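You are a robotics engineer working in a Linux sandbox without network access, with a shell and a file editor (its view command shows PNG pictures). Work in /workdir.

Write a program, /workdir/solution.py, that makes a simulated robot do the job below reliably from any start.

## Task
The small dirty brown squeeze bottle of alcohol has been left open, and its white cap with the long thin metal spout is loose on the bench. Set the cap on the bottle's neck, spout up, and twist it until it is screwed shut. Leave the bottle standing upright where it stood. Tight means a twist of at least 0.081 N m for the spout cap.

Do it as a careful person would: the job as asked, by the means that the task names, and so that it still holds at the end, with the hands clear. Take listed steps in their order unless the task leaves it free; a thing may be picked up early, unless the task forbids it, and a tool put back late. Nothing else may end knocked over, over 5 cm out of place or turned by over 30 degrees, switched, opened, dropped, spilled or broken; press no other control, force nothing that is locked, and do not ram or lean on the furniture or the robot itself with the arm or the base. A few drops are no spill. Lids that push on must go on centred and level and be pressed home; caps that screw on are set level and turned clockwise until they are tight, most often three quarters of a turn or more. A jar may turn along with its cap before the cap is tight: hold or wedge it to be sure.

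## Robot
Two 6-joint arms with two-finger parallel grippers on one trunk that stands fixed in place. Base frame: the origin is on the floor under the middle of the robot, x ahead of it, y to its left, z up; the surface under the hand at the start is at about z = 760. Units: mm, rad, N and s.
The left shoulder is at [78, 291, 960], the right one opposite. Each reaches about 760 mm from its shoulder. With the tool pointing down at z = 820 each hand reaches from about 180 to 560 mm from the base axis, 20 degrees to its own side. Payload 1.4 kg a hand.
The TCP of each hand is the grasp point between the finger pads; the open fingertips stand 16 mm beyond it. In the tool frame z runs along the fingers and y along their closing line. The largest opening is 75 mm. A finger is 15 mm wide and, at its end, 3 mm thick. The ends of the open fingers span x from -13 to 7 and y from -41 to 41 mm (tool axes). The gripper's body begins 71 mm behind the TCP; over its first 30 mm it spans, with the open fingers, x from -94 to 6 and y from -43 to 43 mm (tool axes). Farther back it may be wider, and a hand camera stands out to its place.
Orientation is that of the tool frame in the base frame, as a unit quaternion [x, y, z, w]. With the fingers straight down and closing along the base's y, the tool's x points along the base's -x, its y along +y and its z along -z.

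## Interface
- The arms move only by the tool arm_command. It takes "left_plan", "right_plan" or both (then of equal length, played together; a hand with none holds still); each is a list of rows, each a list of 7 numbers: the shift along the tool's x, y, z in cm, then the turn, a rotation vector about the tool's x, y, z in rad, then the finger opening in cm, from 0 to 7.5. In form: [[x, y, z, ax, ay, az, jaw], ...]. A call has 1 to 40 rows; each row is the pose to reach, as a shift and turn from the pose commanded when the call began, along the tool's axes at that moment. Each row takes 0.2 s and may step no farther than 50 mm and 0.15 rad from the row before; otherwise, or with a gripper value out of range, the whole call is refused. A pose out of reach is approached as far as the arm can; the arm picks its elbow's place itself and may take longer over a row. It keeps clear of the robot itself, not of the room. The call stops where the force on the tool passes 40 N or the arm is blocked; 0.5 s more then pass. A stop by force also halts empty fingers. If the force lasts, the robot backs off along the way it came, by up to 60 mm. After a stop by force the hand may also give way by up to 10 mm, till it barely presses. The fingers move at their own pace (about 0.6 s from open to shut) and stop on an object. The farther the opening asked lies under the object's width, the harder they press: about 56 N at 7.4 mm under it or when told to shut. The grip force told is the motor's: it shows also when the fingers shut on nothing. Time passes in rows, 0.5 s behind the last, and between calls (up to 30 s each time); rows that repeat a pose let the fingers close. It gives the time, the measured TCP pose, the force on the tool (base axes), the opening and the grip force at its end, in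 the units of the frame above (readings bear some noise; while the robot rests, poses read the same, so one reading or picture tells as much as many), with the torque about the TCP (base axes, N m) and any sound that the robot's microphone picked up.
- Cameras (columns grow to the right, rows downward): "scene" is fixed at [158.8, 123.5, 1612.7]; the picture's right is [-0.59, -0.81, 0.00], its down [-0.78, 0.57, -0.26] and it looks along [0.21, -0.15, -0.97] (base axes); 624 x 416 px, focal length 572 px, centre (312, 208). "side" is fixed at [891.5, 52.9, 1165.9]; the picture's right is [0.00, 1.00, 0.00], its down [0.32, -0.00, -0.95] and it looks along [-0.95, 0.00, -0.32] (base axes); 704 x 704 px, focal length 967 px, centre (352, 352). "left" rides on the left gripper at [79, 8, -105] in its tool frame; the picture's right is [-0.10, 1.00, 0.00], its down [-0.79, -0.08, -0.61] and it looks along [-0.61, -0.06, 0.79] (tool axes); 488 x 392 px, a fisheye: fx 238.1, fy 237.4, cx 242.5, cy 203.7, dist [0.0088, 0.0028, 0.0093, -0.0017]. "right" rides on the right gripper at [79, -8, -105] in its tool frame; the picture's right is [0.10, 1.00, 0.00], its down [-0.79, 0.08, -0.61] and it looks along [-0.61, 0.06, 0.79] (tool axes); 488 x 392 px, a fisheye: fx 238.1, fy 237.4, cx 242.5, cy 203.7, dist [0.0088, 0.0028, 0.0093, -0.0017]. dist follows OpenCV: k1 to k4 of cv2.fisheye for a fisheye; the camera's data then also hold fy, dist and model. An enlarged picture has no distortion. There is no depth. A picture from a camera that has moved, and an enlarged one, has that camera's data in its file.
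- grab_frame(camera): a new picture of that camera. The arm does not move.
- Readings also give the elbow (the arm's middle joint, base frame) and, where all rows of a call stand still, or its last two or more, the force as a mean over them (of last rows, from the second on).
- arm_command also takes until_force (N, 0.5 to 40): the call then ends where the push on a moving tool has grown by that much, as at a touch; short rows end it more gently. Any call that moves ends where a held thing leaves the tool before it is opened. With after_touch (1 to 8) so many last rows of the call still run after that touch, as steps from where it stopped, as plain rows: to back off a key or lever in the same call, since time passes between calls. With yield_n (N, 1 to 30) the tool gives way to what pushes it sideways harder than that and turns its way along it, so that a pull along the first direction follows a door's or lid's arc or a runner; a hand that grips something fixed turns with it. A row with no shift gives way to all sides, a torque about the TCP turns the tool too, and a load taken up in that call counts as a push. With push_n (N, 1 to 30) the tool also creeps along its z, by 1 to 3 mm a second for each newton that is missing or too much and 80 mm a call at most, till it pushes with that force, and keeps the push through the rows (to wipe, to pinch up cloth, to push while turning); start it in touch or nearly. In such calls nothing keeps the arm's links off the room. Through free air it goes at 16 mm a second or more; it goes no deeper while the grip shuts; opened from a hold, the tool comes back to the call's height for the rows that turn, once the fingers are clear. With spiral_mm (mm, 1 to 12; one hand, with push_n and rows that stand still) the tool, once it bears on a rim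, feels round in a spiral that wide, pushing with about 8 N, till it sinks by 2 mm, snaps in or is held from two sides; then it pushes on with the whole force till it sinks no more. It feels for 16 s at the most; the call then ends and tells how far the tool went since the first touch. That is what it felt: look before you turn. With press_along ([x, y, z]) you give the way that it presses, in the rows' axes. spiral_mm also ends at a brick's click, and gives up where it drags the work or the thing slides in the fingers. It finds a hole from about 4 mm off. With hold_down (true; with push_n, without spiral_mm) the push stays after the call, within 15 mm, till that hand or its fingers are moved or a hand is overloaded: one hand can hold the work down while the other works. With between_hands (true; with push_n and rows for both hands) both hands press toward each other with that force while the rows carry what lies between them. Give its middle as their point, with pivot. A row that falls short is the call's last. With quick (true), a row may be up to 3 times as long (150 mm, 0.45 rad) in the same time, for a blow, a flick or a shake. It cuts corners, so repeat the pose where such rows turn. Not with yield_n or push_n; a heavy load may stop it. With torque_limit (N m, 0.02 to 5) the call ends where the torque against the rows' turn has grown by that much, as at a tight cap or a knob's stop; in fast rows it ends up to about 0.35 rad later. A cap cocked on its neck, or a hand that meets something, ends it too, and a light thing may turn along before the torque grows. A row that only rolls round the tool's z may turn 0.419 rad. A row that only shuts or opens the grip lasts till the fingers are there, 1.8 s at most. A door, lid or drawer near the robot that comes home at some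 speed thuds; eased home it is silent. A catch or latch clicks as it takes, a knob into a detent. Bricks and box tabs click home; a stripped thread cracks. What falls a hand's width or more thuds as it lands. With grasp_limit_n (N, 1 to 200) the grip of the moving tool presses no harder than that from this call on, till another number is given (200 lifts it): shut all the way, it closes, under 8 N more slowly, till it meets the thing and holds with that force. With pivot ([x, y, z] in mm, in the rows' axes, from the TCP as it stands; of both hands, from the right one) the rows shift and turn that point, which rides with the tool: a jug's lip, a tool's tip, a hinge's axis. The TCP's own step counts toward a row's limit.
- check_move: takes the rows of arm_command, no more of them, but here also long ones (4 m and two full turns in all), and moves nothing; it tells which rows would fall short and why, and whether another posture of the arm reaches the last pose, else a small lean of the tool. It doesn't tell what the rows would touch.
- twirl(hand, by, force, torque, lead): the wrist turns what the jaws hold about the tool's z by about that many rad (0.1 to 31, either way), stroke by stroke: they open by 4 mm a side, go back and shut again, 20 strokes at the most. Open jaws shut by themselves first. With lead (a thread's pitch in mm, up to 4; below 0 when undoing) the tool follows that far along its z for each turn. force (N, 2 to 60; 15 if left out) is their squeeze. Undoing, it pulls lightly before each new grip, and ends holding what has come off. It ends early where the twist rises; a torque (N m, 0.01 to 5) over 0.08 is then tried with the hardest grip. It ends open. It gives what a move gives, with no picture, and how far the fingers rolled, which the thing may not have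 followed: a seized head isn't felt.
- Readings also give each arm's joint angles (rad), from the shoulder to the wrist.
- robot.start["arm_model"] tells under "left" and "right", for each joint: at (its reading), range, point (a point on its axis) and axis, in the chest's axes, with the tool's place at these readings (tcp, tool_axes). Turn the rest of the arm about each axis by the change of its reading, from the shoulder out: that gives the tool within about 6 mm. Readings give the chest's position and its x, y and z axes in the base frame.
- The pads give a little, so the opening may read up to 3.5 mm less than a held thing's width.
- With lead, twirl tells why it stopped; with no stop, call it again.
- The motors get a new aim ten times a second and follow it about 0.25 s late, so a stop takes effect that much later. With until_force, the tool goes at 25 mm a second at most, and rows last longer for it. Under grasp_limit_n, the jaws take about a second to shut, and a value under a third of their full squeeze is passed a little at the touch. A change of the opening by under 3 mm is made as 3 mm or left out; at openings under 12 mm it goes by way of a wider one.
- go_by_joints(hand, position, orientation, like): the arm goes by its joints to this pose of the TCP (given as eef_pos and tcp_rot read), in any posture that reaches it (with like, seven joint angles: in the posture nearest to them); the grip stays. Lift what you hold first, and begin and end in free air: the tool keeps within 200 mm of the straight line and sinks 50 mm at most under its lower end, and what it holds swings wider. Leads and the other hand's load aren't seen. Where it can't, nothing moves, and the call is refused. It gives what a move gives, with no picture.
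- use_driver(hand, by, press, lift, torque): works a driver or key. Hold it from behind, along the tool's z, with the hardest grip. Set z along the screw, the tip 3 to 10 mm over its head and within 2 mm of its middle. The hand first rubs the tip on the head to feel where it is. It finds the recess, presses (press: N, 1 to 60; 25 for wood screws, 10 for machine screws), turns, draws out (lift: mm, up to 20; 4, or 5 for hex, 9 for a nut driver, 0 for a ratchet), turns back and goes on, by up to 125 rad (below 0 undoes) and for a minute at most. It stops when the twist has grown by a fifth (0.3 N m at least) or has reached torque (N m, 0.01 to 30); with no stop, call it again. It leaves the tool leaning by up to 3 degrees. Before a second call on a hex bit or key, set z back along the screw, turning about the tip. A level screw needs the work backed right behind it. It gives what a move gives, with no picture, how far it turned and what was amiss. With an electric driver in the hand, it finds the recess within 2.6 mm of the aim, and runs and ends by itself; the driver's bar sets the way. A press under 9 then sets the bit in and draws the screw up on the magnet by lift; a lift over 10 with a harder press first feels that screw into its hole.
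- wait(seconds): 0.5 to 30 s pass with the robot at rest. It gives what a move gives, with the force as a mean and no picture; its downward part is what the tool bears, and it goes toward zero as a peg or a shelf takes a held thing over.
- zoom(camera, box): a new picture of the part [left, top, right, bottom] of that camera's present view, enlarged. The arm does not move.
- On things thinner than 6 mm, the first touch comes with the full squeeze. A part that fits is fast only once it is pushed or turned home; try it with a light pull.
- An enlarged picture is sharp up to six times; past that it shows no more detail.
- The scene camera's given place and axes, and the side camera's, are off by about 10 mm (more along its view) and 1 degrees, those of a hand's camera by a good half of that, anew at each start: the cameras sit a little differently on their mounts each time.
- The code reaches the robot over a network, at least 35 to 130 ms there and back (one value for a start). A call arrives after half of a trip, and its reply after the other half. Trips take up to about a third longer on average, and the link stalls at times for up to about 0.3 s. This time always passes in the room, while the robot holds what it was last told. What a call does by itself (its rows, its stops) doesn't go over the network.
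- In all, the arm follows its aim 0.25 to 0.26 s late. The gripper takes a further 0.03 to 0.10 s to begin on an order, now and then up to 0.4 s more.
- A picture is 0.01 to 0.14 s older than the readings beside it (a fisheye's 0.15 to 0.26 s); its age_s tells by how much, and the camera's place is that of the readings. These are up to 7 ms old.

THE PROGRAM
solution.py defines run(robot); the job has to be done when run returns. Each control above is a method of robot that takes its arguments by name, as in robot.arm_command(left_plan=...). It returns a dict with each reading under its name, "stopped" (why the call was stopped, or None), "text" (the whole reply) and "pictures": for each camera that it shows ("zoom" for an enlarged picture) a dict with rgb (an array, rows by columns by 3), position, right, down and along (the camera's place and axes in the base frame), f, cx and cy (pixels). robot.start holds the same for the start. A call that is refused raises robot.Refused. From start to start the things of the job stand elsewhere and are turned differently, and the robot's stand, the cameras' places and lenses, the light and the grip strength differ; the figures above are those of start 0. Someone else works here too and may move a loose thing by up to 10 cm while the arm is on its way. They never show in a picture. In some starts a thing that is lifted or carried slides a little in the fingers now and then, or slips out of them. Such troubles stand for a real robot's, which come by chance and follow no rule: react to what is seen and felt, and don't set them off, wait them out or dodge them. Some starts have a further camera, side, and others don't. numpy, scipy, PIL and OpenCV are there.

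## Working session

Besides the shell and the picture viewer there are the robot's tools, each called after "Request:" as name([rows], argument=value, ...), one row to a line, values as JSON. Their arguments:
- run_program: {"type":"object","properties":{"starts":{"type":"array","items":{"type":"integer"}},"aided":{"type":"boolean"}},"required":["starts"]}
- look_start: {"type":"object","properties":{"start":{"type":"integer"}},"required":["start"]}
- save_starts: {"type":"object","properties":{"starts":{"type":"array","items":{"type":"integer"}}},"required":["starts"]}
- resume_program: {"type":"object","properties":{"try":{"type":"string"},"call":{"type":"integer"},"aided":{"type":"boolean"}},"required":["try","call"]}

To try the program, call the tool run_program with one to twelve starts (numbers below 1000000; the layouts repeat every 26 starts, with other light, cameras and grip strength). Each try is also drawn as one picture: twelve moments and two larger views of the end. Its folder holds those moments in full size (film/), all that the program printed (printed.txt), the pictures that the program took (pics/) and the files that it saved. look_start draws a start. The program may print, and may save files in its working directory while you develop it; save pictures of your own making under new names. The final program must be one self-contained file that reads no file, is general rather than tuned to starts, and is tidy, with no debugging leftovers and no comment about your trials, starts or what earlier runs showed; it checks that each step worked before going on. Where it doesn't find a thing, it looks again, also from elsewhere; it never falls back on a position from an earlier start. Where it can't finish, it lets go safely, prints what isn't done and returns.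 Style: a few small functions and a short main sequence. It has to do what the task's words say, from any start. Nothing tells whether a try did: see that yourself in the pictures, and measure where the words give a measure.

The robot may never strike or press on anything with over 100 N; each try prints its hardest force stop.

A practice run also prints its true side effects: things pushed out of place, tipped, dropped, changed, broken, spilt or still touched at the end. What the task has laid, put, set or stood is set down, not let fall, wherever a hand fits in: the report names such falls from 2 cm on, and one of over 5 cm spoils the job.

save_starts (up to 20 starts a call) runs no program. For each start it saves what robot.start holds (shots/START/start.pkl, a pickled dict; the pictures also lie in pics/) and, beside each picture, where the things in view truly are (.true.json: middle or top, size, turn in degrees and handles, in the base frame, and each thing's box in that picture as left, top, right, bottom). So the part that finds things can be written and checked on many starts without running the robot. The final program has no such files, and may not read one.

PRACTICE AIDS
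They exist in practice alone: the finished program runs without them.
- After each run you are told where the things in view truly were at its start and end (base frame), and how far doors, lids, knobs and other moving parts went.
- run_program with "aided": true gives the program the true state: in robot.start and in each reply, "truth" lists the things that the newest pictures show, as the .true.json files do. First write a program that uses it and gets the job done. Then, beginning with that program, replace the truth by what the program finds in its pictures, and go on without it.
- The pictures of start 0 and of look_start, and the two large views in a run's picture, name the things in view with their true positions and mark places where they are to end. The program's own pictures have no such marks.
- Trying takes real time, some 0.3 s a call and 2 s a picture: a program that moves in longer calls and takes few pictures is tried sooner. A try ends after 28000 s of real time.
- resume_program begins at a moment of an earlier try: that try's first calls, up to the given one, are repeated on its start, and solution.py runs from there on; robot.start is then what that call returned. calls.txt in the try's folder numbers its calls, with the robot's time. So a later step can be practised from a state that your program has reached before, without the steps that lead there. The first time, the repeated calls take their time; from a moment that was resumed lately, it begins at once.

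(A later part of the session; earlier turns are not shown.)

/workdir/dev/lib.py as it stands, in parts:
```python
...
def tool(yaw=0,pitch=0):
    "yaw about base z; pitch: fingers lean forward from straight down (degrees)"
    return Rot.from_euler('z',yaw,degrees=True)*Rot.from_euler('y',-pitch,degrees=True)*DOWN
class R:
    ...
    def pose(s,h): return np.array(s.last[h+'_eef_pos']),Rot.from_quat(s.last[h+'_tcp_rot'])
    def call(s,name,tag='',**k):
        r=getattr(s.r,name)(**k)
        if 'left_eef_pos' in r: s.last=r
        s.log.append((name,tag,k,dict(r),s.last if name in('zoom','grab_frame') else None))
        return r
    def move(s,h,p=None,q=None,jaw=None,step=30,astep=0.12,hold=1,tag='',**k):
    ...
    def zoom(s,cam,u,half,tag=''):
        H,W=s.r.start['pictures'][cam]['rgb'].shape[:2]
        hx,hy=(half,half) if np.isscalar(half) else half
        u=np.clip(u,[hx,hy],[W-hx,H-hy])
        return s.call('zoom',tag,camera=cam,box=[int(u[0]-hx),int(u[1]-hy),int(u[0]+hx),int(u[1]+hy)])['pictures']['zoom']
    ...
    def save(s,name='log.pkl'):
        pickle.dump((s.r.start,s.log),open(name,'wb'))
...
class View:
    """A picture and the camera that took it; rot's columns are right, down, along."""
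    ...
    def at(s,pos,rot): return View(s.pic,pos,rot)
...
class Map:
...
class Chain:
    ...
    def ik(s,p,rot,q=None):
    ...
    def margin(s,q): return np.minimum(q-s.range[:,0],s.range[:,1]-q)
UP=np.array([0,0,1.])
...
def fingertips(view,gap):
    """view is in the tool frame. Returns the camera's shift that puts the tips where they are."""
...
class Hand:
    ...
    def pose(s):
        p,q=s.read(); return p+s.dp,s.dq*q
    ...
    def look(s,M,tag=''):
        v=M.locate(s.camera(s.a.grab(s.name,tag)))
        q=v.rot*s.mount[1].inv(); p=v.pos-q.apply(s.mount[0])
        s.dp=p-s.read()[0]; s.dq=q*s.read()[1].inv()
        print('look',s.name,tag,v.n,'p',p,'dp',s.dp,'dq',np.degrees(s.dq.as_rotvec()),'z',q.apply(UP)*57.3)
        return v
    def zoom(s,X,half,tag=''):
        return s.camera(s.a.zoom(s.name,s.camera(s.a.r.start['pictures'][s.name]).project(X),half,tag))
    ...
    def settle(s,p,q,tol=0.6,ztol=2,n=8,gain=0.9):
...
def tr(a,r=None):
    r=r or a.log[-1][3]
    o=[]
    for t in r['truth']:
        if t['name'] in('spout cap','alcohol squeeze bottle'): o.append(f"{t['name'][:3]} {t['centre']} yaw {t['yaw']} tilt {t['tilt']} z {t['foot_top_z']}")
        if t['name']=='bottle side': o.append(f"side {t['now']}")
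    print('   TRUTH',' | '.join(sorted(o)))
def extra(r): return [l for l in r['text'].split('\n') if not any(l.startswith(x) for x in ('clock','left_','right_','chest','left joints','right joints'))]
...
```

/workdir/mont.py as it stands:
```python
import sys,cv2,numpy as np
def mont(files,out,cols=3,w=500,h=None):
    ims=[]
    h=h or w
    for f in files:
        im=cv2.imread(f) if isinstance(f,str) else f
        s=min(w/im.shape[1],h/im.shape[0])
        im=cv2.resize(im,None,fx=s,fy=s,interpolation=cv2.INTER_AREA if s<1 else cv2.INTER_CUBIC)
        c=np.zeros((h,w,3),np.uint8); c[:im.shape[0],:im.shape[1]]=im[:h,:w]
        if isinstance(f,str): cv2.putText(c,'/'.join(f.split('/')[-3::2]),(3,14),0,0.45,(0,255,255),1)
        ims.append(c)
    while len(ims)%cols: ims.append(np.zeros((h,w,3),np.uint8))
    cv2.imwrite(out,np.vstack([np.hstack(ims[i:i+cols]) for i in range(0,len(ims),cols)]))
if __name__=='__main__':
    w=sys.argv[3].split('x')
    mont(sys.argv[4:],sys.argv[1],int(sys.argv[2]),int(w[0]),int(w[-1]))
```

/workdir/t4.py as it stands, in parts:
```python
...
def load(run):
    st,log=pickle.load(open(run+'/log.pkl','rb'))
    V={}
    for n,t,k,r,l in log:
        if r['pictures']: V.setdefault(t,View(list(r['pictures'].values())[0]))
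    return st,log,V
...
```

Request:
run_program(starts=[22], aided=true)

```text
start 22: the program crashed; ended at 40 s after 34 calls; force stops 0; side effects: alcohol bottle/cap is still touched; picture: runs/008_start22/film.png
truly, at the start (base frame, mm): alcohol squeeze bottle middle [423.0, -181.0, 802.0], turned -88.0 degrees; bottle side middle [424.0, -195.0, 797.0], slid to -0.0 (shut 0.0, open 5.0); spout cap middle [360.0, 10.0, 782.0], turned 90.0 degrees; star screwdriver middle [547.0, 74.0, 822.0], turned 90.0 degrees; flat screwdriver middle [547.0, 98.0, 822.0], turned 90.0 degrees; three-wing screwdriver middle [547.0, 122.0, 822.0], turned 90.0 degrees; screwdriver rack middle [545.0, 85.0, 794.0], turned 90.0 degrees; bit case lid middle [581.0, -315.0, 780.0], turned to -0.0 degrees (shut 0.0, open 110.0); customer phone middle [585.0, -195.0, 764.0], turned 92.0 degrees; bit case middle [580.0, -315.0, 769.0], turned 90.0 degrees; solder reel middle [560.0, -420.0, 774.0], turned 110.0 degrees; customer phone middle [582.0, -108.0, 764.0], turned 88.0 degrees; replacement battery middle [585.0, -20.0, 762.0], turned 93.0 degrees; jar lid middle [675.0, -290.0, 832.0], turned 100.0 degrees; bottle cap middle [610.0, 215.0, 872.0], turned 30.0 degrees; waste solvent jar middle [675.0, -290.0, 797.0], turned 100.0 degrees
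truly, at the end (base frame, mm): alcohol squeeze bottle middle [423.0, -181.0, 802.0], turned -88.0 degrees; spout cap middle [420.0, -181.0, 871.0], turned 90.0 degrees; bottle side middle [424.0, -195.0, 797.0], slid to -0.0 (shut 0.0, open 5.0); customer phone middle [585.0, -195.0, 764.0], turned 92.0 degrees; customer phone middle [582.0, -108.0, 764.0], turned 88.0 degrees; replacement battery middle [585.0, -20.0, 762.0], turned 93.0 degrees; screwdriver rack middle [545.0, 85.0, 794.0], turned 90.0 degrees; flat screwdriver middle [547.0, 98.0, 822.0], turned 90.0 degrees; bit case lid middle [581.0, -315.0, 780.0], turned to -0.0 degrees (shut 0.0, open 110.0); bit case middle [580.0, -315.0, 769.0], turned 90.0 degrees; three-wing screwdriver middle [547.0, 122.0, 822.0], turned 90.0 degrees; jar lid middle [675.0, -290.0, 832.0], turned 100.0 degrees; opening pick middle [671.0, -21.0, 761.0], turned 130.0 degrees; opening pick middle [666.0, 13.0, 761.0], turned -160.0 degrees; waste solvent jar middle [675.0, -290.0, 797.0], turned 100.0 degrees; solder reel middle [560.0, -420.0, 774.0], turned 110.0 degrees
truly, parts that move: bottle side slides from 0 (shut) to 5 (open) mm: -0 at the start, -0 to -0 on the way, -0 at the end; bit case lid turns from 0 (shut) to 110 (open) degrees: -0 at the start, -0 to -0 on the way, -0 at the end
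look right a 398 p [367.52  12.02 881.71] dp [ 1.22  1.52 -2.29] dq [0.81 0.36 2.25] z [ -0.41   1.84 -57.27]
mount [4.43 2.28 6.11] [0. 0. 0.]
look right b 284 p [374.16   9.78 816.92] dp [ 6.06 -1.62  2.62] dq [0.73 0.52 2.2 ] z [  0.16   0.62 -57.3 ]
settle 8.3/-32.9/0.7 0.4/-3.1/0.5 1.1/-1.0/0.3 0.5/0.4/0.3
look right d 202 p [365.78  11.85 778.64] dp [ 5.88 -1.75  2.14] dq [0.73 0.61 2.22] z [  0.08  -0.07 -57.3 ]
look right f 356 p [ 426.91 -182.38  892.9 ] dp [ 4.11 -1.88  4.3 ] dq [1.21 0.07 2.47] z [ -0.06  -0.05 -57.3 ]
B [ 429.28 -182.94  760.  ] [ 426.41 -182.56  760.  ] 0.315885
settle 0.5/-17.9/0.1 1.5/-6.5/0.6 0.7/-3.9/0.5 0.4/-1.9/0.6
look right g 339 p [ 426.89 -182.48  876.89] dp [ 4.19 -1.68  4.29] dq [ 1.17 -0.03  2.47] z [  0.6    0.27 -57.3 ]
settle 0.5/-8.9/0.7 0.2/-0.8/0.2
look left gl 110 p [413.   -57.31 845.71] dp [ 4.5  12.99 -1.19] dq [0.28 1.47 0.76] z [  7.71 -46.11 -33.13]
   TRUTH alc [423.0, -181.0, 802.0] yaw -88.0 tilt 0 z [760.0, 844.0] | side -0.0 | spo [420.0, -181.0, 871.0] yaw 90.0 tilt 1 z [848.0, 894.0]
Traceback (most recent call last):
  File "solution.py", line 289, in run
    try: exp(a,robot)
         ~~~^^^^^^^^^
  File "solution.py", line 323, in exp
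    dump('state.pkl',a,M,(h,g),B=B)
    ~~~~^^^^^^^^^^^^^^^^^^^^^^^^^^^
  File "solution.py", line 285, in dump
    pickle.dump(dict(start=a.r.start,cmd=a.cmd,jaw=a.jaw,last=a.last,M=M,hands={h.name:(h.dp,h.dq,h.mount,h.nominal) for h in hands},n=len(a.log),**k),open(name,'wb'))
    ~~~~~~~~~~~^^^^^^^^^^^^^^^^^^^^^^^^^^^^^^^^^^^^^^^^^^^^^^^^^^^^^^^^^^^^^^^^^^^^^^^^^^^^^^^^^^^^^^^^^^^^^^^^^^^^^^^^^^^^^^^^^^^^^^^^^^^^^^^^^^^^^^^^^^^^^^^^^^^^^^^^
_pickle.PicklingError: Can't pickle <class '<run_path>.Map'>: import of module '<run_path>' failed
```

```bash
cd /workdir; d=$(ls -d runs/* | tail -1); grep -n -A4 -E "^B |DUMP" $d/printed.txt | cut -c1-170; python3 mont.py v/m.png 4 400 $d/b1.png $(ls $d/pics/*zoom.png | tail -6)
```

```text
7:B [ 429.28 -182.94  760.  ] [ 426.41 -182.56  760.  ] 0.315885
8-settle 0.5/-17.9/0.1 1.5/-6.5/0.6 0.7/-3.9/0.5 0.4/-1.9/0.6
9-look right g 339 p [ 426.89 -182.48  876.89] dp [ 4.19 -1.68  4.29] dq [ 1.17 -0.03  2.47] z [  0.6    0.27 -57.3 ]
10-settle 0.5/-8.9/0.7 0.2/-0.8/0.2
11-look left gl 110 p [413.   -57.31 845.71] dp [ 4.5  12.99 -1.19] dq [0.28 1.47 0.76] z [  7.71 -46.11 -33.13]
```

View /workdir/v/m.png

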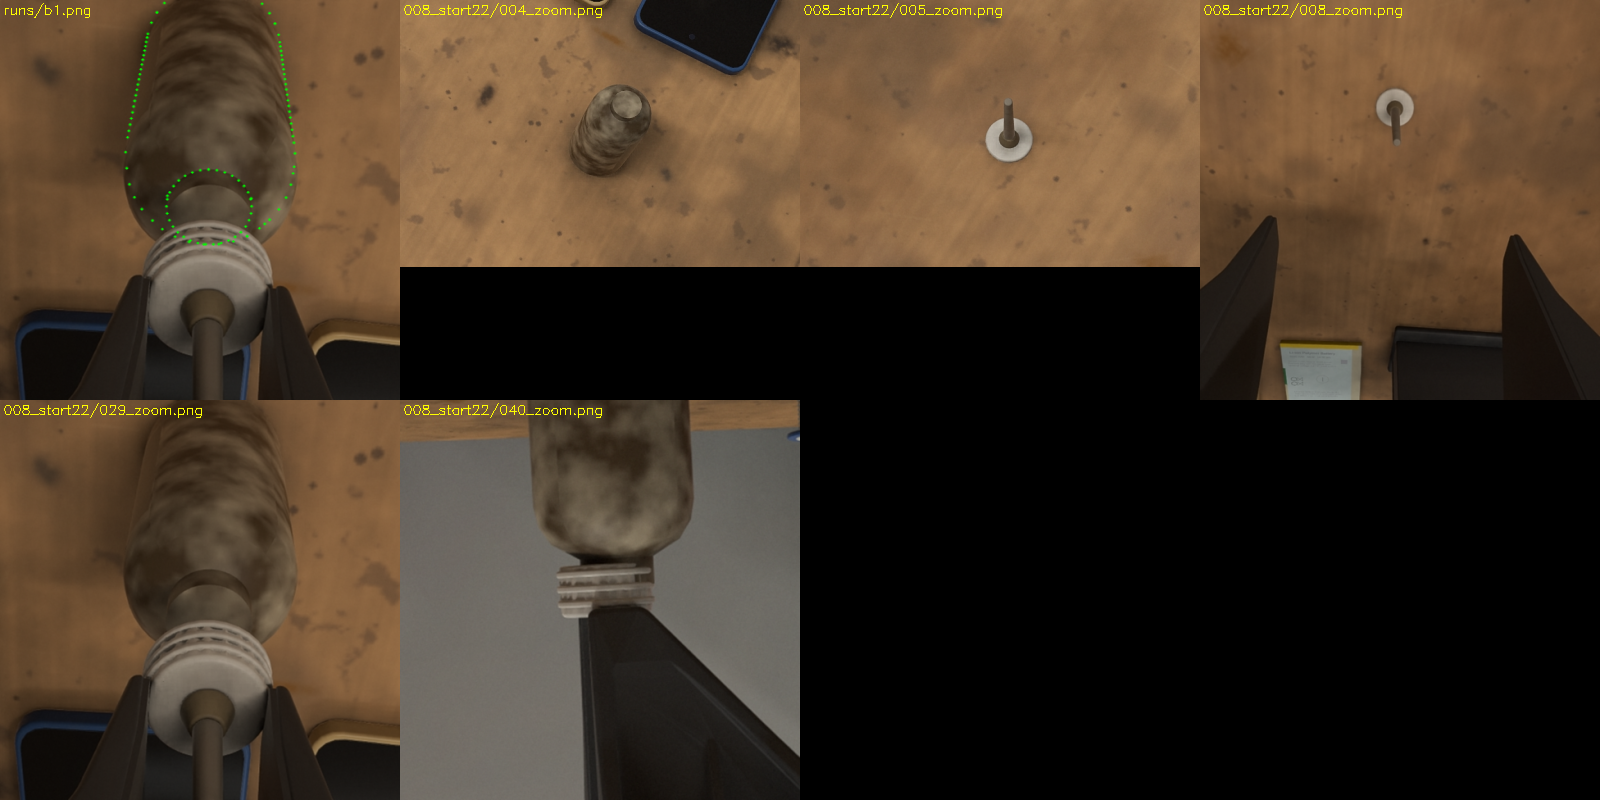

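```bash
cd /workdir; cat >> dev/hand.py <<'E'
def restore(robot,run,n):
    st,log=pickle.load(open(f'/workdir/runs/{run}/log.pkl','rb'))
    class P:
        start=st
        def __getattr__(s,k): return getattr(robot,k)
    a=R(P())
    for name,t,k,r,_ in log[:n]:
        if 'left_eef_pos' in r: a.last=r
        if name=='arm_command':
            for h in('left','right'):
                if h+'_plan' in k:
                    row=np.array(k[h+'_plan'][-1]); p,q=a.cmd[h]
                    a.cmd[h]=(p+q.apply(row[:3]*10),q*Rot.from_rotvec(row[3:6])); a.jaw[h]=row[6]
    a.log=list(log[:n])
    V={}
    for name,t,k,r,l in log[:n]:
        if r['pictures']: V[t]=View(list(r['pictures'].values())[0])
    M=Map([V['clear']])
    last=a.last; a.last=st
    hs=Hand(a,'right'),Hand(a,'left'); a.last=last
    for h in hs:
        if 'tips'+h.name in V: h.mount=fingertips(V['tips'+h.name].at(*h.nominal),74.9)
    return a,M,hs
E
cat dev/base.py dev/loc.py dev/kin.py dev/hand.py > dev/lib.py
cat > dev/e5.py <<'E'
def run(robot):
    a,M,(h,g)=restore(robot,'008_start22',34)
    try: exp(a,M,h,g)
    finally: a.save()
def exp(a,M,h,g):
    h.look(M); g.look(M)
    B=np.array([429.4,-182.7,760])
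    h.settle(B+108*UP,tool(0))
    g.zoom(B+90*UP,40,'sidez'); tr(a)
    for i in range(8):
        c,cq=a.cmd['right']; e=(B-h.pose()[0])*[.5,.5,0]
        r=a.move('right',c+e-2*UP,hold=0); print(h.pose()[0]-B,r['right_contact_force'],*extra(r))
    g.zoom(B+90*UP,40,'sidez'); tr(a)
    for i in range(5):
        r=a.call('twirl',hand='right',by=1.6,force=20,torque=0.1,lead=2)
        print(h.pose()[0]-B,r['right_contact_force'],r['right_torque'],r['right_finger_gap'],r['clock'],extra(r))
        g.zoom(B+90*UP,40,'sidez'); tr(a)
E
cat dev/lib.py dev/e5.py > solution.py; tail -3 runs/008_start22/calls.txt
```

```text
32 39.2 s arm_command
33 39.3 s grab_frame
34 40.1 s zoom
```

Request:
resume_program(try="008_start22", call=34, aided=true)

```text
start 22: the program ran to its end; ended at 214 s after 30 calls; force stops 0; side effects: none; picture: runs/009_start22/film.png
truly, at the start (base frame, mm): alcohol squeeze bottle middle [423.0, -181.0, 802.0], turned -88.0 degrees; bottle side middle [424.0, -195.0, 797.0], slid to -0.0 (shut 0.0, open 5.0); spout cap middle [360.0, 10.0, 782.0], turned 90.0 degrees; star screwdriver middle [547.0, 74.0, 822.0], turned 90.0 degrees; flat screwdriver middle [547.0, 98.0, 822.0], turned 90.0 degrees; three-wing screwdriver middle [547.0, 122.0, 822.0], turned 90.0 degrees; screwdriver rack middle [545.0, 85.0, 794.0], turned 90.0 degrees; bit case lid middle [581.0, -315.0, 780.0], turned to -0.0 degrees (shut 0.0, open 110.0); customer phone middle [585.0, -195.0, 764.0], turned 92.0 degrees; bit case middle [580.0, -315.0, 769.0], turned 90.0 degrees; solder reel middle [560.0, -420.0, 774.0], turned 110.0 degrees; customer phone middle [582.0, -108.0, 764.0], turned 88.0 degrees; replacement battery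 middle [585.0, -20.0, 762.0], turned 93.0 degrees; jar lid middle [675.0, -290.0, 832.0], turned 100.0 degrees; bottle cap middle [610.0, 215.0, 872.0], turned 30.0 degrees; waste solvent jar middle [675.0, -290.0, 797.0], turned 100.0 degrees
truly, at the end (base frame, mm): alcohol squeeze bottle middle [435.0, -158.0, 802.0], turned 170.0 degrees; bottle side middle [420.0, -156.0, 797.0], slid to -0.0 (shut 0.0, open 5.0); spout cap middle [435.0, -158.0, 870.0], turned -35.0 degrees; customer phone middle [585.0, -195.0, 764.0], turned 92.0 degrees; customer phone middle [582.0, -108.0, 764.0], turned 88.0 degrees; replacement battery middle [585.0, -20.0, 762.0], turned 93.0 degrees; bit case lid middle [581.0, -315.0, 780.0], turned to -0.0 degrees (shut 0.0, open 110.0); bit case middle [580.0, -315.0, 769.0], turned 90.0 degrees; screwdriver rack middle [545.0, 85.0, 794.0], turned 90.0 degrees; flat screwdriver middle [547.0, 98.0, 822.0], turned 90.0 degrees; three-wing screwdriver middle [547.0, 122.0, 822.0], turned 90.0 degrees; waste solvent jar middle [675.0, -290.0, 797.0], turned 100.0 degrees; jar lid middle [675.0, -290.0, 832.0], turned 100.0 degrees; solder reel middle [560.0, -420.0, 774.0], turned 110.0 degrees; opening pick middle [671.0, -21.0, 761.0], turned 130.0 degrees; opening pick middle [666.0, 13.0, 761.0], turned -160.0 degrees
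truly, parts that move: bottle side slides from 0 (shut) to 5 (open) mm: -0 at the start, -0 to -0 on the way, -0 at the end; bit case lid turns from 0 (shut) to 110 (open) degrees: -0 at the start, -0 to -0 on the way, -0 at the end
look right  280 p [ 426.48 -182.79  868.43] dp [ 4.28 -1.79  4.23] dq [1.23 0.03 2.45] z [ -0.15   0.08 -57.3 ]
look left  110 p [413.13 -57.41 845.76] dp [ 4.63 12.89 -1.14] dq [0.27 1.48 0.73] z [  7.67 -46.12 -33.12]
settle 2.9/-0.4/0.2 3.6/2.6/0.6 3.0/-0.8/0.5 1.2/0.9/0.2 1.1/0.8/0.3 0.6/0.5/0.3 0.6/0.8/0.3 0.7/0.8/0.3
   TRUTH alc [424.0, -182.0, 802.0] yaw -88.0 tilt 1 z [760.0, 845.0] | side -0.0 | spo [422.0, -181.0, 870.0] yaw 90.0 tilt 1 z [847.0, 893.0]
[ -0.12  -0.49 107.23] [5.0, 1.6, 2.5]
[ -0.32   0.11 106.93] [2.7, 1.2, 2.1]
[ -0.12  -0.09 106.83] [2.7, 1.1, 2.9]
[ -0.02  -0.19 106.63] [3.5, 1.5, 4.2]
[ -0.12   0.21 106.63] [3.9, 1.6, 4.1]
[ -0.02   0.11 106.53] [5.5, 0.8, 5.4]
[ -0.02  -0.29 106.43] [5.3, 2.0, 6.6]
[  0.08   0.21 106.03] [5.7, 2.0, 7.7]
   TRUTH alc [424.0, -182.0, 802.0] yaw -88.0 tilt 1 z [760.0, 844.0] | side -0.0 | spo [423.0, -181.0, 870.0] yaw 90.0 tilt 1 z [847.0, 892.0]
[ 4.18 -0.19 97.93] [3.2, 2.4, 0.0] [-0.04, 0.06, 0.03] 19.2 91.1 ['fingers rolled: 1.309', 'strokes: 5', 'stopped: the arm has no room for the strokes']
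   TRUTH alc [427.0, -172.0, 802.0] yaw -154.0 tilt 1 z [760.0, 845.0] | side -0.0 | spo [428.0, -173.0, 870.0] yaw 1.0 tilt 1 z [847.0, 892.0]
[ 5.38 -1.49 73.53] [-1.0, -1.2, 0.0] [0.0, -0.01, -0.01] 74.7 157.1 ['fingers rolled: 0.052', 'strokes: 3']
   TRUTH alc [432.0, -169.0, 802.0] yaw -161.0 tilt 0 z [760.0, 844.0] | side -0.0 | spo [432.0, -169.0, 870.0] yaw -5.0 tilt 0 z [847.0, 892.0]
[ 7.48 -3.29 50.73] [-1.5, -0.8, 0.6] [0.03, -0.01, 0.01] 0.9 209.6 ['fingers rolled: 0.0', 'strokes: 0', 'stopped: the grip shut on nothing']
   TRUTH alc [435.0, -158.0, 802.0] yaw 170.0 tilt 0 z [760.0, 844.0] | side -0.0 | spo [435.0, -158.0, 870.0] yaw -35.0 tilt 0 z [847.0, 892.0]
[ 7.48 -3.29 50.73] [-1.7, -0.7, 1.0] [0.02, 0.0, 0.02] 0.9 211.8 ['fingers rolled: 0.0', 'strokes: 0', 'stopped: the jaws are shut, and hold nothing']
   TRUTH alc [435.0, -158.0, 802.0] yaw 170.0 tilt 0 z [760.0, 844.0] | side -0.0 | spo [435.0, -158.0, 870.0] yaw -35.0 tilt 0 z [847.0, 892.0]
[ 7.48 -3.29 50.63] [-1.8, 0.2, 1.4] [0.0, 0.03, 0.06] 0.9 214.1 ['fingers rolled: 0.0', 'strokes: 0', 'stopped: the jaws are shut, and hold nothing']
   TRUTH alc [435.0, -158.0, 802.0] yaw 170.0 tilt 0 z [760.0, 844.0] | side -0.0 | spo [435.0, -158.0, 870.0] yaw -35.0 tilt 0 z [847.0, 892.0]
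```

```bash
cd /workdir; d=$(ls -d runs/* | tail -1); echo $d; head -14 $d/printed.txt | cut -c1-200;  python3 mont.py v/m.png 4 400 $(ls $d/pics/*zoom.png | tail -7)
```

```text
runs/009_start22
look right  280 p [ 426.48 -182.79  868.43] dp [ 4.28 -1.79  4.23] dq [1.23 0.03 2.45] z [ -0.15   0.08 -57.3 ]
look left  110 p [413.13 -57.41 845.76] dp [ 4.63 12.89 -1.14] dq [0.27 1.48 0.73] z [  7.67 -46.12 -33.12]
settle 2.9/-0.4/0.2 3.6/2.6/0.6 3.0/-0.8/0.5 1.2/0.9/0.2 1.1/0.8/0.3 0.6/0.5/0.3 0.6/0.8/0.3 0.7/0.8/0.3
   TRUTH alc [424.0, -182.0, 802.0] yaw -88.0 tilt 1 z [760.0, 845.0] | side -0.0 | spo [422.0, -181.0, 870.0] yaw 90.0 tilt 1 z [847.0, 893.0]
[ -0.12  -0.49 107.23] [5.0, 1.6, 2.5]
[ -0.32   0.11 106.93] [2.7, 1.2, 2.1]
[ -0.12  -0.09 106.83] [2.7, 1.1, 2.9]
[ -0.02  -0.19 106.63] [3.5, 1.5, 4.2]
[ -0.12   0.21 106.63] [3.9, 1.6, 4.1]
[ -0.02   0.11 106.53] [5.5, 0.8, 5.4]
[ -0.02  -0.29 106.43] [5.3, 2.0, 6.6]
[  0.08   0.21 106.03] [5.7, 2.0, 7.7]
   TRUTH alc [424.0, -182.0, 802.0] yaw -88.0 tilt 1 z [760.0, 844.0] | side -0.0 | spo [423.0, -181.0, 870.0] yaw 90.0 tilt 1 z [847.0, 892.0]
[ 4.18 -0.19 97.93] [3.2, 2.4, 0.0] [-0.04, 0.06, 0.03] 19.2 91.1 ['fingers rolled: 1.309', 'strokes: 5', 'stopped: the arm has no room for the strokes']
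```

View /workdir/v/m.png

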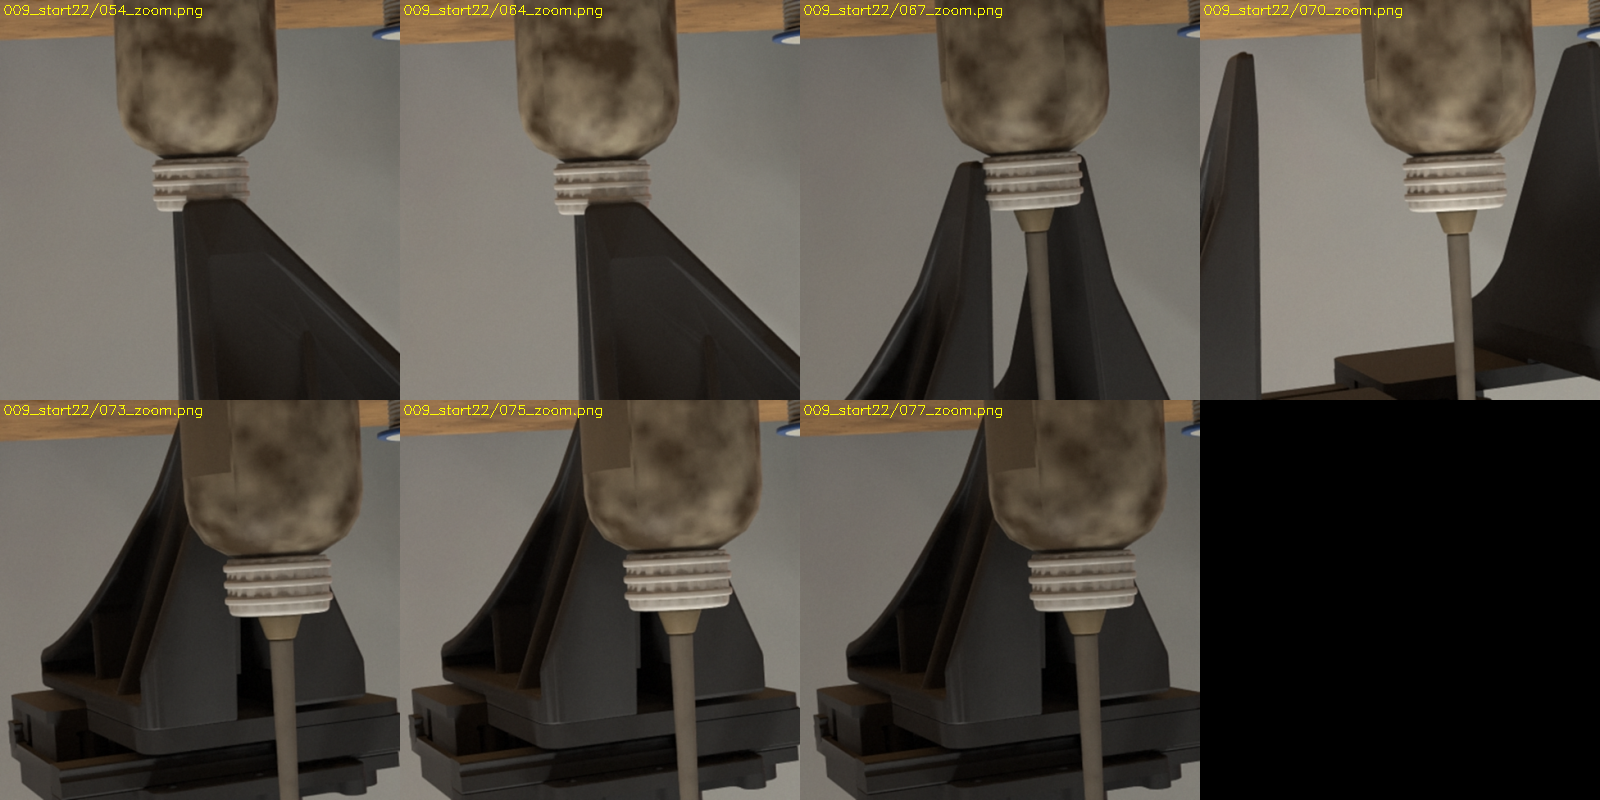

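```bash
cd /workdir; cat > grip.py <<'E'
import sys; sys.path.insert(0,'dev')
from lib import *
from scipy.spatial import cKDTree
def box(x,y,z,s=4):
    g=[np.linspace(a,b,max(2,int((b-a)/s)+1)) for a,b in (x,y,z)]
    P=np.stack(np.meshgrid(*g,indexing='ij'),-1); m=np.ones(P.shape[:3],bool); m[1:-1,1:-1,1:-1]=False
    return P[m]
def cloud(gap,hand,s=4):
    P=[]
    for z in np.linspace(16,-58,int(74/s*2)):
        xb=np.interp(-z,[-16,27,41,47,58],[-4,-45,-70,-97,-97]); t=np.interp(-z,[-16,5,25,55],[3,7,13,28])
        for x in np.linspace(xb,7,int((7-xb)/s)+2):
            for sy in(-1,1): P+=[(x,sy*gap/2,z),(x,sy*(gap/2+t),z)]
    P=[np.array(P),box((-94,3),(-45,45),(-82,-60),s),box((-95,-72),(-16,16),(-105,-82),s),box((-16,76),(-6,6),(-123,-111),s)]
    sy=8 if hand=='left' else -8
    P.append(box((74,102),(sy-12,sy+12),(-132,-103),s))
    a,z=np.meshgrid(np.linspace(0,6.28,44),np.arange(-200,-82,s))
    P.append(np.c_[-44+29*np.cos(a.ravel()),29*np.sin(a.ravel()),z.ravel()])
    return np.vstack(P)
def holder(phi,h,t,az=0):
    q=tool(az,phi); return np.array([-t*np.cos(np.radians(az)),-t*np.sin(np.radians(az)),h]),q
def capper(yaw,lean,zc=85,xc=0,zt=16):
    q=tool(yaw,-lean); return np.array([0,0,zc])-q.apply([xc,0,zt]),q
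if __name__=='__main__':
    H=cloud(34,'left'); Cc=cloud(28,'right')
    for phi,h in ((55,32),(60,42),(65,55),(-50,55),(-55,60),(-45,48),(-40,40)):
        p,q=holder(phi,h,10,0 if phi>0 else 180)
        if phi<0: p=np.array([-10,0,h])
        W=p+q.apply(H); T=cKDTree(W)
        print('holder',phi,h,'ground',W[:,2].min().round(0))
        for lean in (-20,0,10,20,30):
            out=[]
            for yaw in range(0,181,15):
                p2,q2=capper(yaw,lean,xc=0 if lean<=0 else -3)
                out.append(T.query(p2+q2.apply(Cc),distance_upper_bound=60)[0].min())
            print('   lean',lean,' '.join(f'{min(o,60):3.0f}' for o in out))
E
python3 grip.py
```

```text
holder 55 32 ground 8.0
   lean -20   1   0   0   0   0   1   0   0   0   0   0   0   1
   lean 0   1   1   1   1   0   0   1   1   0   0   0   0   0
   lean 10   0   1   1   0   0   0   0   0   0   0   0   0   0
   lean 20   1   1   1   0   0   0   0   0   0   0   0   0   0
   lean 30   1   0   1   1   0   0   0   0   0   0   0   0   0
holder 60 42 ground 5.0
   lean -20   0   0   0   0   0   1   1   0   0   0   0   0   1
   lean 0   1   1   1   1   0   0   0   0   0   0   0   0   1
   lean 10   1   1   0   0   1   0   0   0   0   0   0   0   1
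   lean 20   1   1   1   0   0   0   0   0   0   0   0   0   0
   lean 30   1   1   1   0   1   1   0   0   0   0   0   0   0
holder 65 55 ground 6.0
   lean -20   1   1   0   0   0   0   0   1   0   0   0   0   1
   lean 0   1   1   1   1   0   0   0   0   0   0   0   0   1
   lean 10   1   1   1   0   0   1   0   0   0   0   0   0   0
   lean 20   1   1   2   1   1   0   0   0   0   0   0   0   0
   lean 30   1   1   1   0   0   0   0   1   0   0   0   0   0
holder -50 55 ground 11.0
   lean -20   1   0   1   1   0   1   0   1   0   1   1   0   1
   lean 0   2   0   1   6  11   3   1   1   0   1   1   1   1
   lean 10   5   4   4  11  15  16   6   1   0   1   0   1   1
   lean 20  10  10  11  15  15  16  15   9   1   0   0   1   0
   lean 30  21  18  17  15  15  15  13   9   2   0   1   1   0
holder -55 60 ground 8.0
   lean -20   2   0   1   3   1   1   2   1   0   0   0   0   0
   lean 0   2   1   2  11  13   7   4   2   0   0   1   0   0
   lean 10   1   1   5  13  13  15   8   3   1   1   1   1   1
   lean 20  13  14  14  13  13  14  14  11   2   1   0   0   0
   lean 30  18  16  14  13  13  13  12   9   2   0   0   0   1
holder -45 48 ground 13.0
   lean -20   0   0   1   0   1   0   1   1   0   0   0   0   0
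   lean 0   2   2   2   2   4   1   1   1   1   0   1   0   1
   lean 10   7   6   6   7  12  12   3   1   1   1   1   0   0
   lean 20  10  10  10  11  16  18  15   4   1   1   0   0   1
   lean 30  23  21  20  18  18  17  16   9   2   1   0   0   1
holder -40 40 ground 14.0
   lean -20   0   0   0   1   1   1   0   1   1   0   0   1   1
   lean 0   1   1   1   1   1   1   1   1   1   0   1   0   1
   lean 10   9   8   8   7   7   7   1   1   0   0   0   0   1
   lean 20  19  18  18  18  18  17   9   2   0   1   0   0   0
   lean 30  22  22  22  21  20  19  18   9   1   0   1   1   0
```

```bash
cd /workdir; cat > t7.py <<'E'
from grip import *
st=pickle.load(open('shots/0/start.pkl','rb'))
K={h:Chain(st['arm_model'][h],np.array(st['chest position'])) for h in('left','right')}
def best(c,p,q):
    out=-9,None
    sg=c.axis[0,2]
    az=np.arctan2(p[1]-c.point[0,1],p[0]-c.point[0,0])
    for r in (-1.8,0,1.8):
        s,e=c.ik(p,q,np.array([az*sg,0.7,1.3,0.8,1.57,r]))
        if e<1 and c.margin(s).min()>out[0]: out=c.margin(s).min(),s
    return out
def f(c,p,q):
    m,s=best(c,p,q)
    return '  --  ' if m<-0.2 else f'{m:5.2f}'+'123456'[c.margin(s).argmin()]
if __name__=='__main__':
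  for B in ([403,17],[378,-40],[519,-34],[450,-100],[400,-160],[497,-229]):
    print(B)
    for phi in (-45,):
        o=[]
        for psi in range(-130,-49,10):
            q=tool(psi+180,phi); d=np.array([np.cos(np.radians(psi)),np.sin(np.radians(psi)),0])
            o.append(f'{psi}:'+f(K['left'],np.array([*B,808])-7*d,q))
        print('  holdL',' '.join(o))
        o=[]
        for psi in range(50,131,10):
            q=tool(psi+180,phi); d=np.array([np.cos(np.radians(psi)),np.sin(np.radians(psi)),0])
            o.append(f'{psi:4d}:'+f(K['right'],np.array([*B,808])-7*d,q))
        print('  holdR',' '.join(o))
    for lean in (0,15,25):
        o=[]
        for yaw in range(-100,21,15):
            p,q=capper(yaw,lean); o.append(f'{yaw}:'+f(K['right'],p+[*B,760],q))
        print('  capR',lean,' '.join(o))
E
python3 t7.py
```

```text
[403, 17]
  holdL -130: 0.284 -120: 0.574 -110: 0.516 -100: 0.266 -90: 0.016 -80:  --   -70:  --   -60:  --   -50:  --  
  holdR   50:  --     60:  --     70:  --     80:  --     90:-0.106  100: 0.156  110: 0.416  120: 0.614  130: 0.284
  capR 0 -100:  --   -85:-0.096 -70: 0.186 -55: 0.364 -40: 0.314 -25: 0.264 -10: 0.214 5: 0.154 20: 0.114
  capR 15 -100:  --   -85:-0.016 -70: 0.276 -55: 0.394 -40: 0.214 -25:-0.064 -10:  --   5:  --   20:  --  
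  capR 25 -100:  --   -85: 0.026 -70: 0.336 -55: 0.394 -40: 0.104 -25:  --   -10:  --   5:  --   20:  --  
[378, -40]
  holdL -130: 0.434 -120: 0.556 -110: 0.306 -100: 0.056 -90:-0.206 -80:  --   -70:  --   -60:  --   -50:  --  
  holdR   50:  --     60:  --     70:  --     80:-0.206   90: 0.056  100: 0.316  110: 0.566  120: 0.644  130: 0.394
  capR 0 -100:  --   -85:-0.026 -70: 0.266 -55: 0.514 -40: 0.484 -25: 0.464 -10: 0.434 5: 0.414 20: 0.394
  capR 15 -100:  --   -85: 0.086 -70: 0.376 -55: 0.524 -40: 0.384 -25: 0.244 -10: 0.114 5:-0.014 20:-0.124
  capR 25 -100:-0.196 -85: 0.136 -70: 0.446 -55: 0.504 -40: 0.284 -25: 0.074 -10:-0.194 5:  --   20:  --  
[519, -34]
  holdL -130:  --   -120:  --   -110:  --   -100: 0.236 -90:-0.016 -80:  --   -70:  --   -60:  --   -50:  --  
  holdR   50:  --     60:  --     70:  --     80:-0.096   90: 0.166  100: 0.416  110: 0.154  120:  --    130:  --  
  capR 0 -100:-0.146 -85: 0.044 -70:  --   -55:  --   -40:  --   -25:  --   -10:  --   5:  --   20:  --  
  capR 15 -100:-0.086 -85: 0.206 -70:-0.034 -55:  --   -40:  --   -25:  --   -10:  --   5:  --   20:  --  
  capR 25 -100:-0.066 -85: 0.256 -70: 0.044 -55:  --   -40:  --   -25:  --   -10:  --   5:  --   20:  --  
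[450, -100]
  holdL -130:  --   -120:  --   -110: 0.256 -100:-0.006 -90:  --   -80:  --   -70:  --   -60:  --   -50:  --  
  holdR   50:  --     60:  --     70:-0.186   80: 0.076   90: 0.336  100: 0.586  110: 0.524  120: 0.234  130:-0.114
  capR 0 -100:-0.086 -85: 0.206 -70: 0.454 -55: 0.414 -40: 0.384 -25: 0.344 -10: 0.314 5: 0.294 20: 0.284
  capR 15 -100: 0.016 -85: 0.306 -70: 0.484 -55: 0.324 -40: 0.154 -25:-0.044 -10:  --   5:  --   20:  --  
  capR 25 -100: 0.056 -85: 0.366 -70: 0.474 -55: 0.234 -40:-0.054 -25:  --   -10:  --   5:  --   20:  --  
[400, -160]
  holdL -130:  --   -120: 0.306 -110: 0.046 -100:-0.196 -90:  --   -80:  --   -70:  --   -60:  --   -50:  --  
  holdR   50:  --     60:  --     70: 0.046   80: 0.306   90: 0.556  100: 0.775  110: 0.564  120: 0.354  130: 0.154
  capR 0 -100: 0.036 -85: 0.306 -70: 0.576 -55: 0.584 -40: 0.564 -25: 0.544 -10: 0.524 5: 0.514 20: 0.514
  capR 15 -100: 0.146 -85: 0.436 -70: 0.594 -55: 0.474 -40: 0.364 -25: 0.264 -10: 0.194 5: 0.134 20: 0.114
  capR 25 -100: 0.216 -85: 0.516 -70: 0.554 -55: 0.384 -40: 0.214 -25: 0.064 -10:-0.074 5:-0.174 20:  --  
[497, -229]
  holdL -130:  --   -120:  --   -110:  --   -100:  --   -90:  --   -80:  --   -70:  --   -60:  --   -50:  --  
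  holdR   50:  --     60: 0.016   70: 0.276   80: 0.526   90: 0.574  100: 0.284  110:-0.064  120:  --    130:  --  
  capR 0 -100: 0.256 -85: 0.434 -70: 0.394 -55: 0.354 -40: 0.324 -25: 0.294 -10: 0.274 5: 0.254 20: 0.264
  capR 15 -100: 0.356 -85: 0.434 -70: 0.274 -55: 0.094 -40:-0.164 -25:  --   -10:  --   5:  --   20:  --  
  capR 25 -100: 0.416 -85: 0.414 -70: 0.164 -55:  --   -40:  --   -25:  --   -10:  --   5:  --   20:  --  
```

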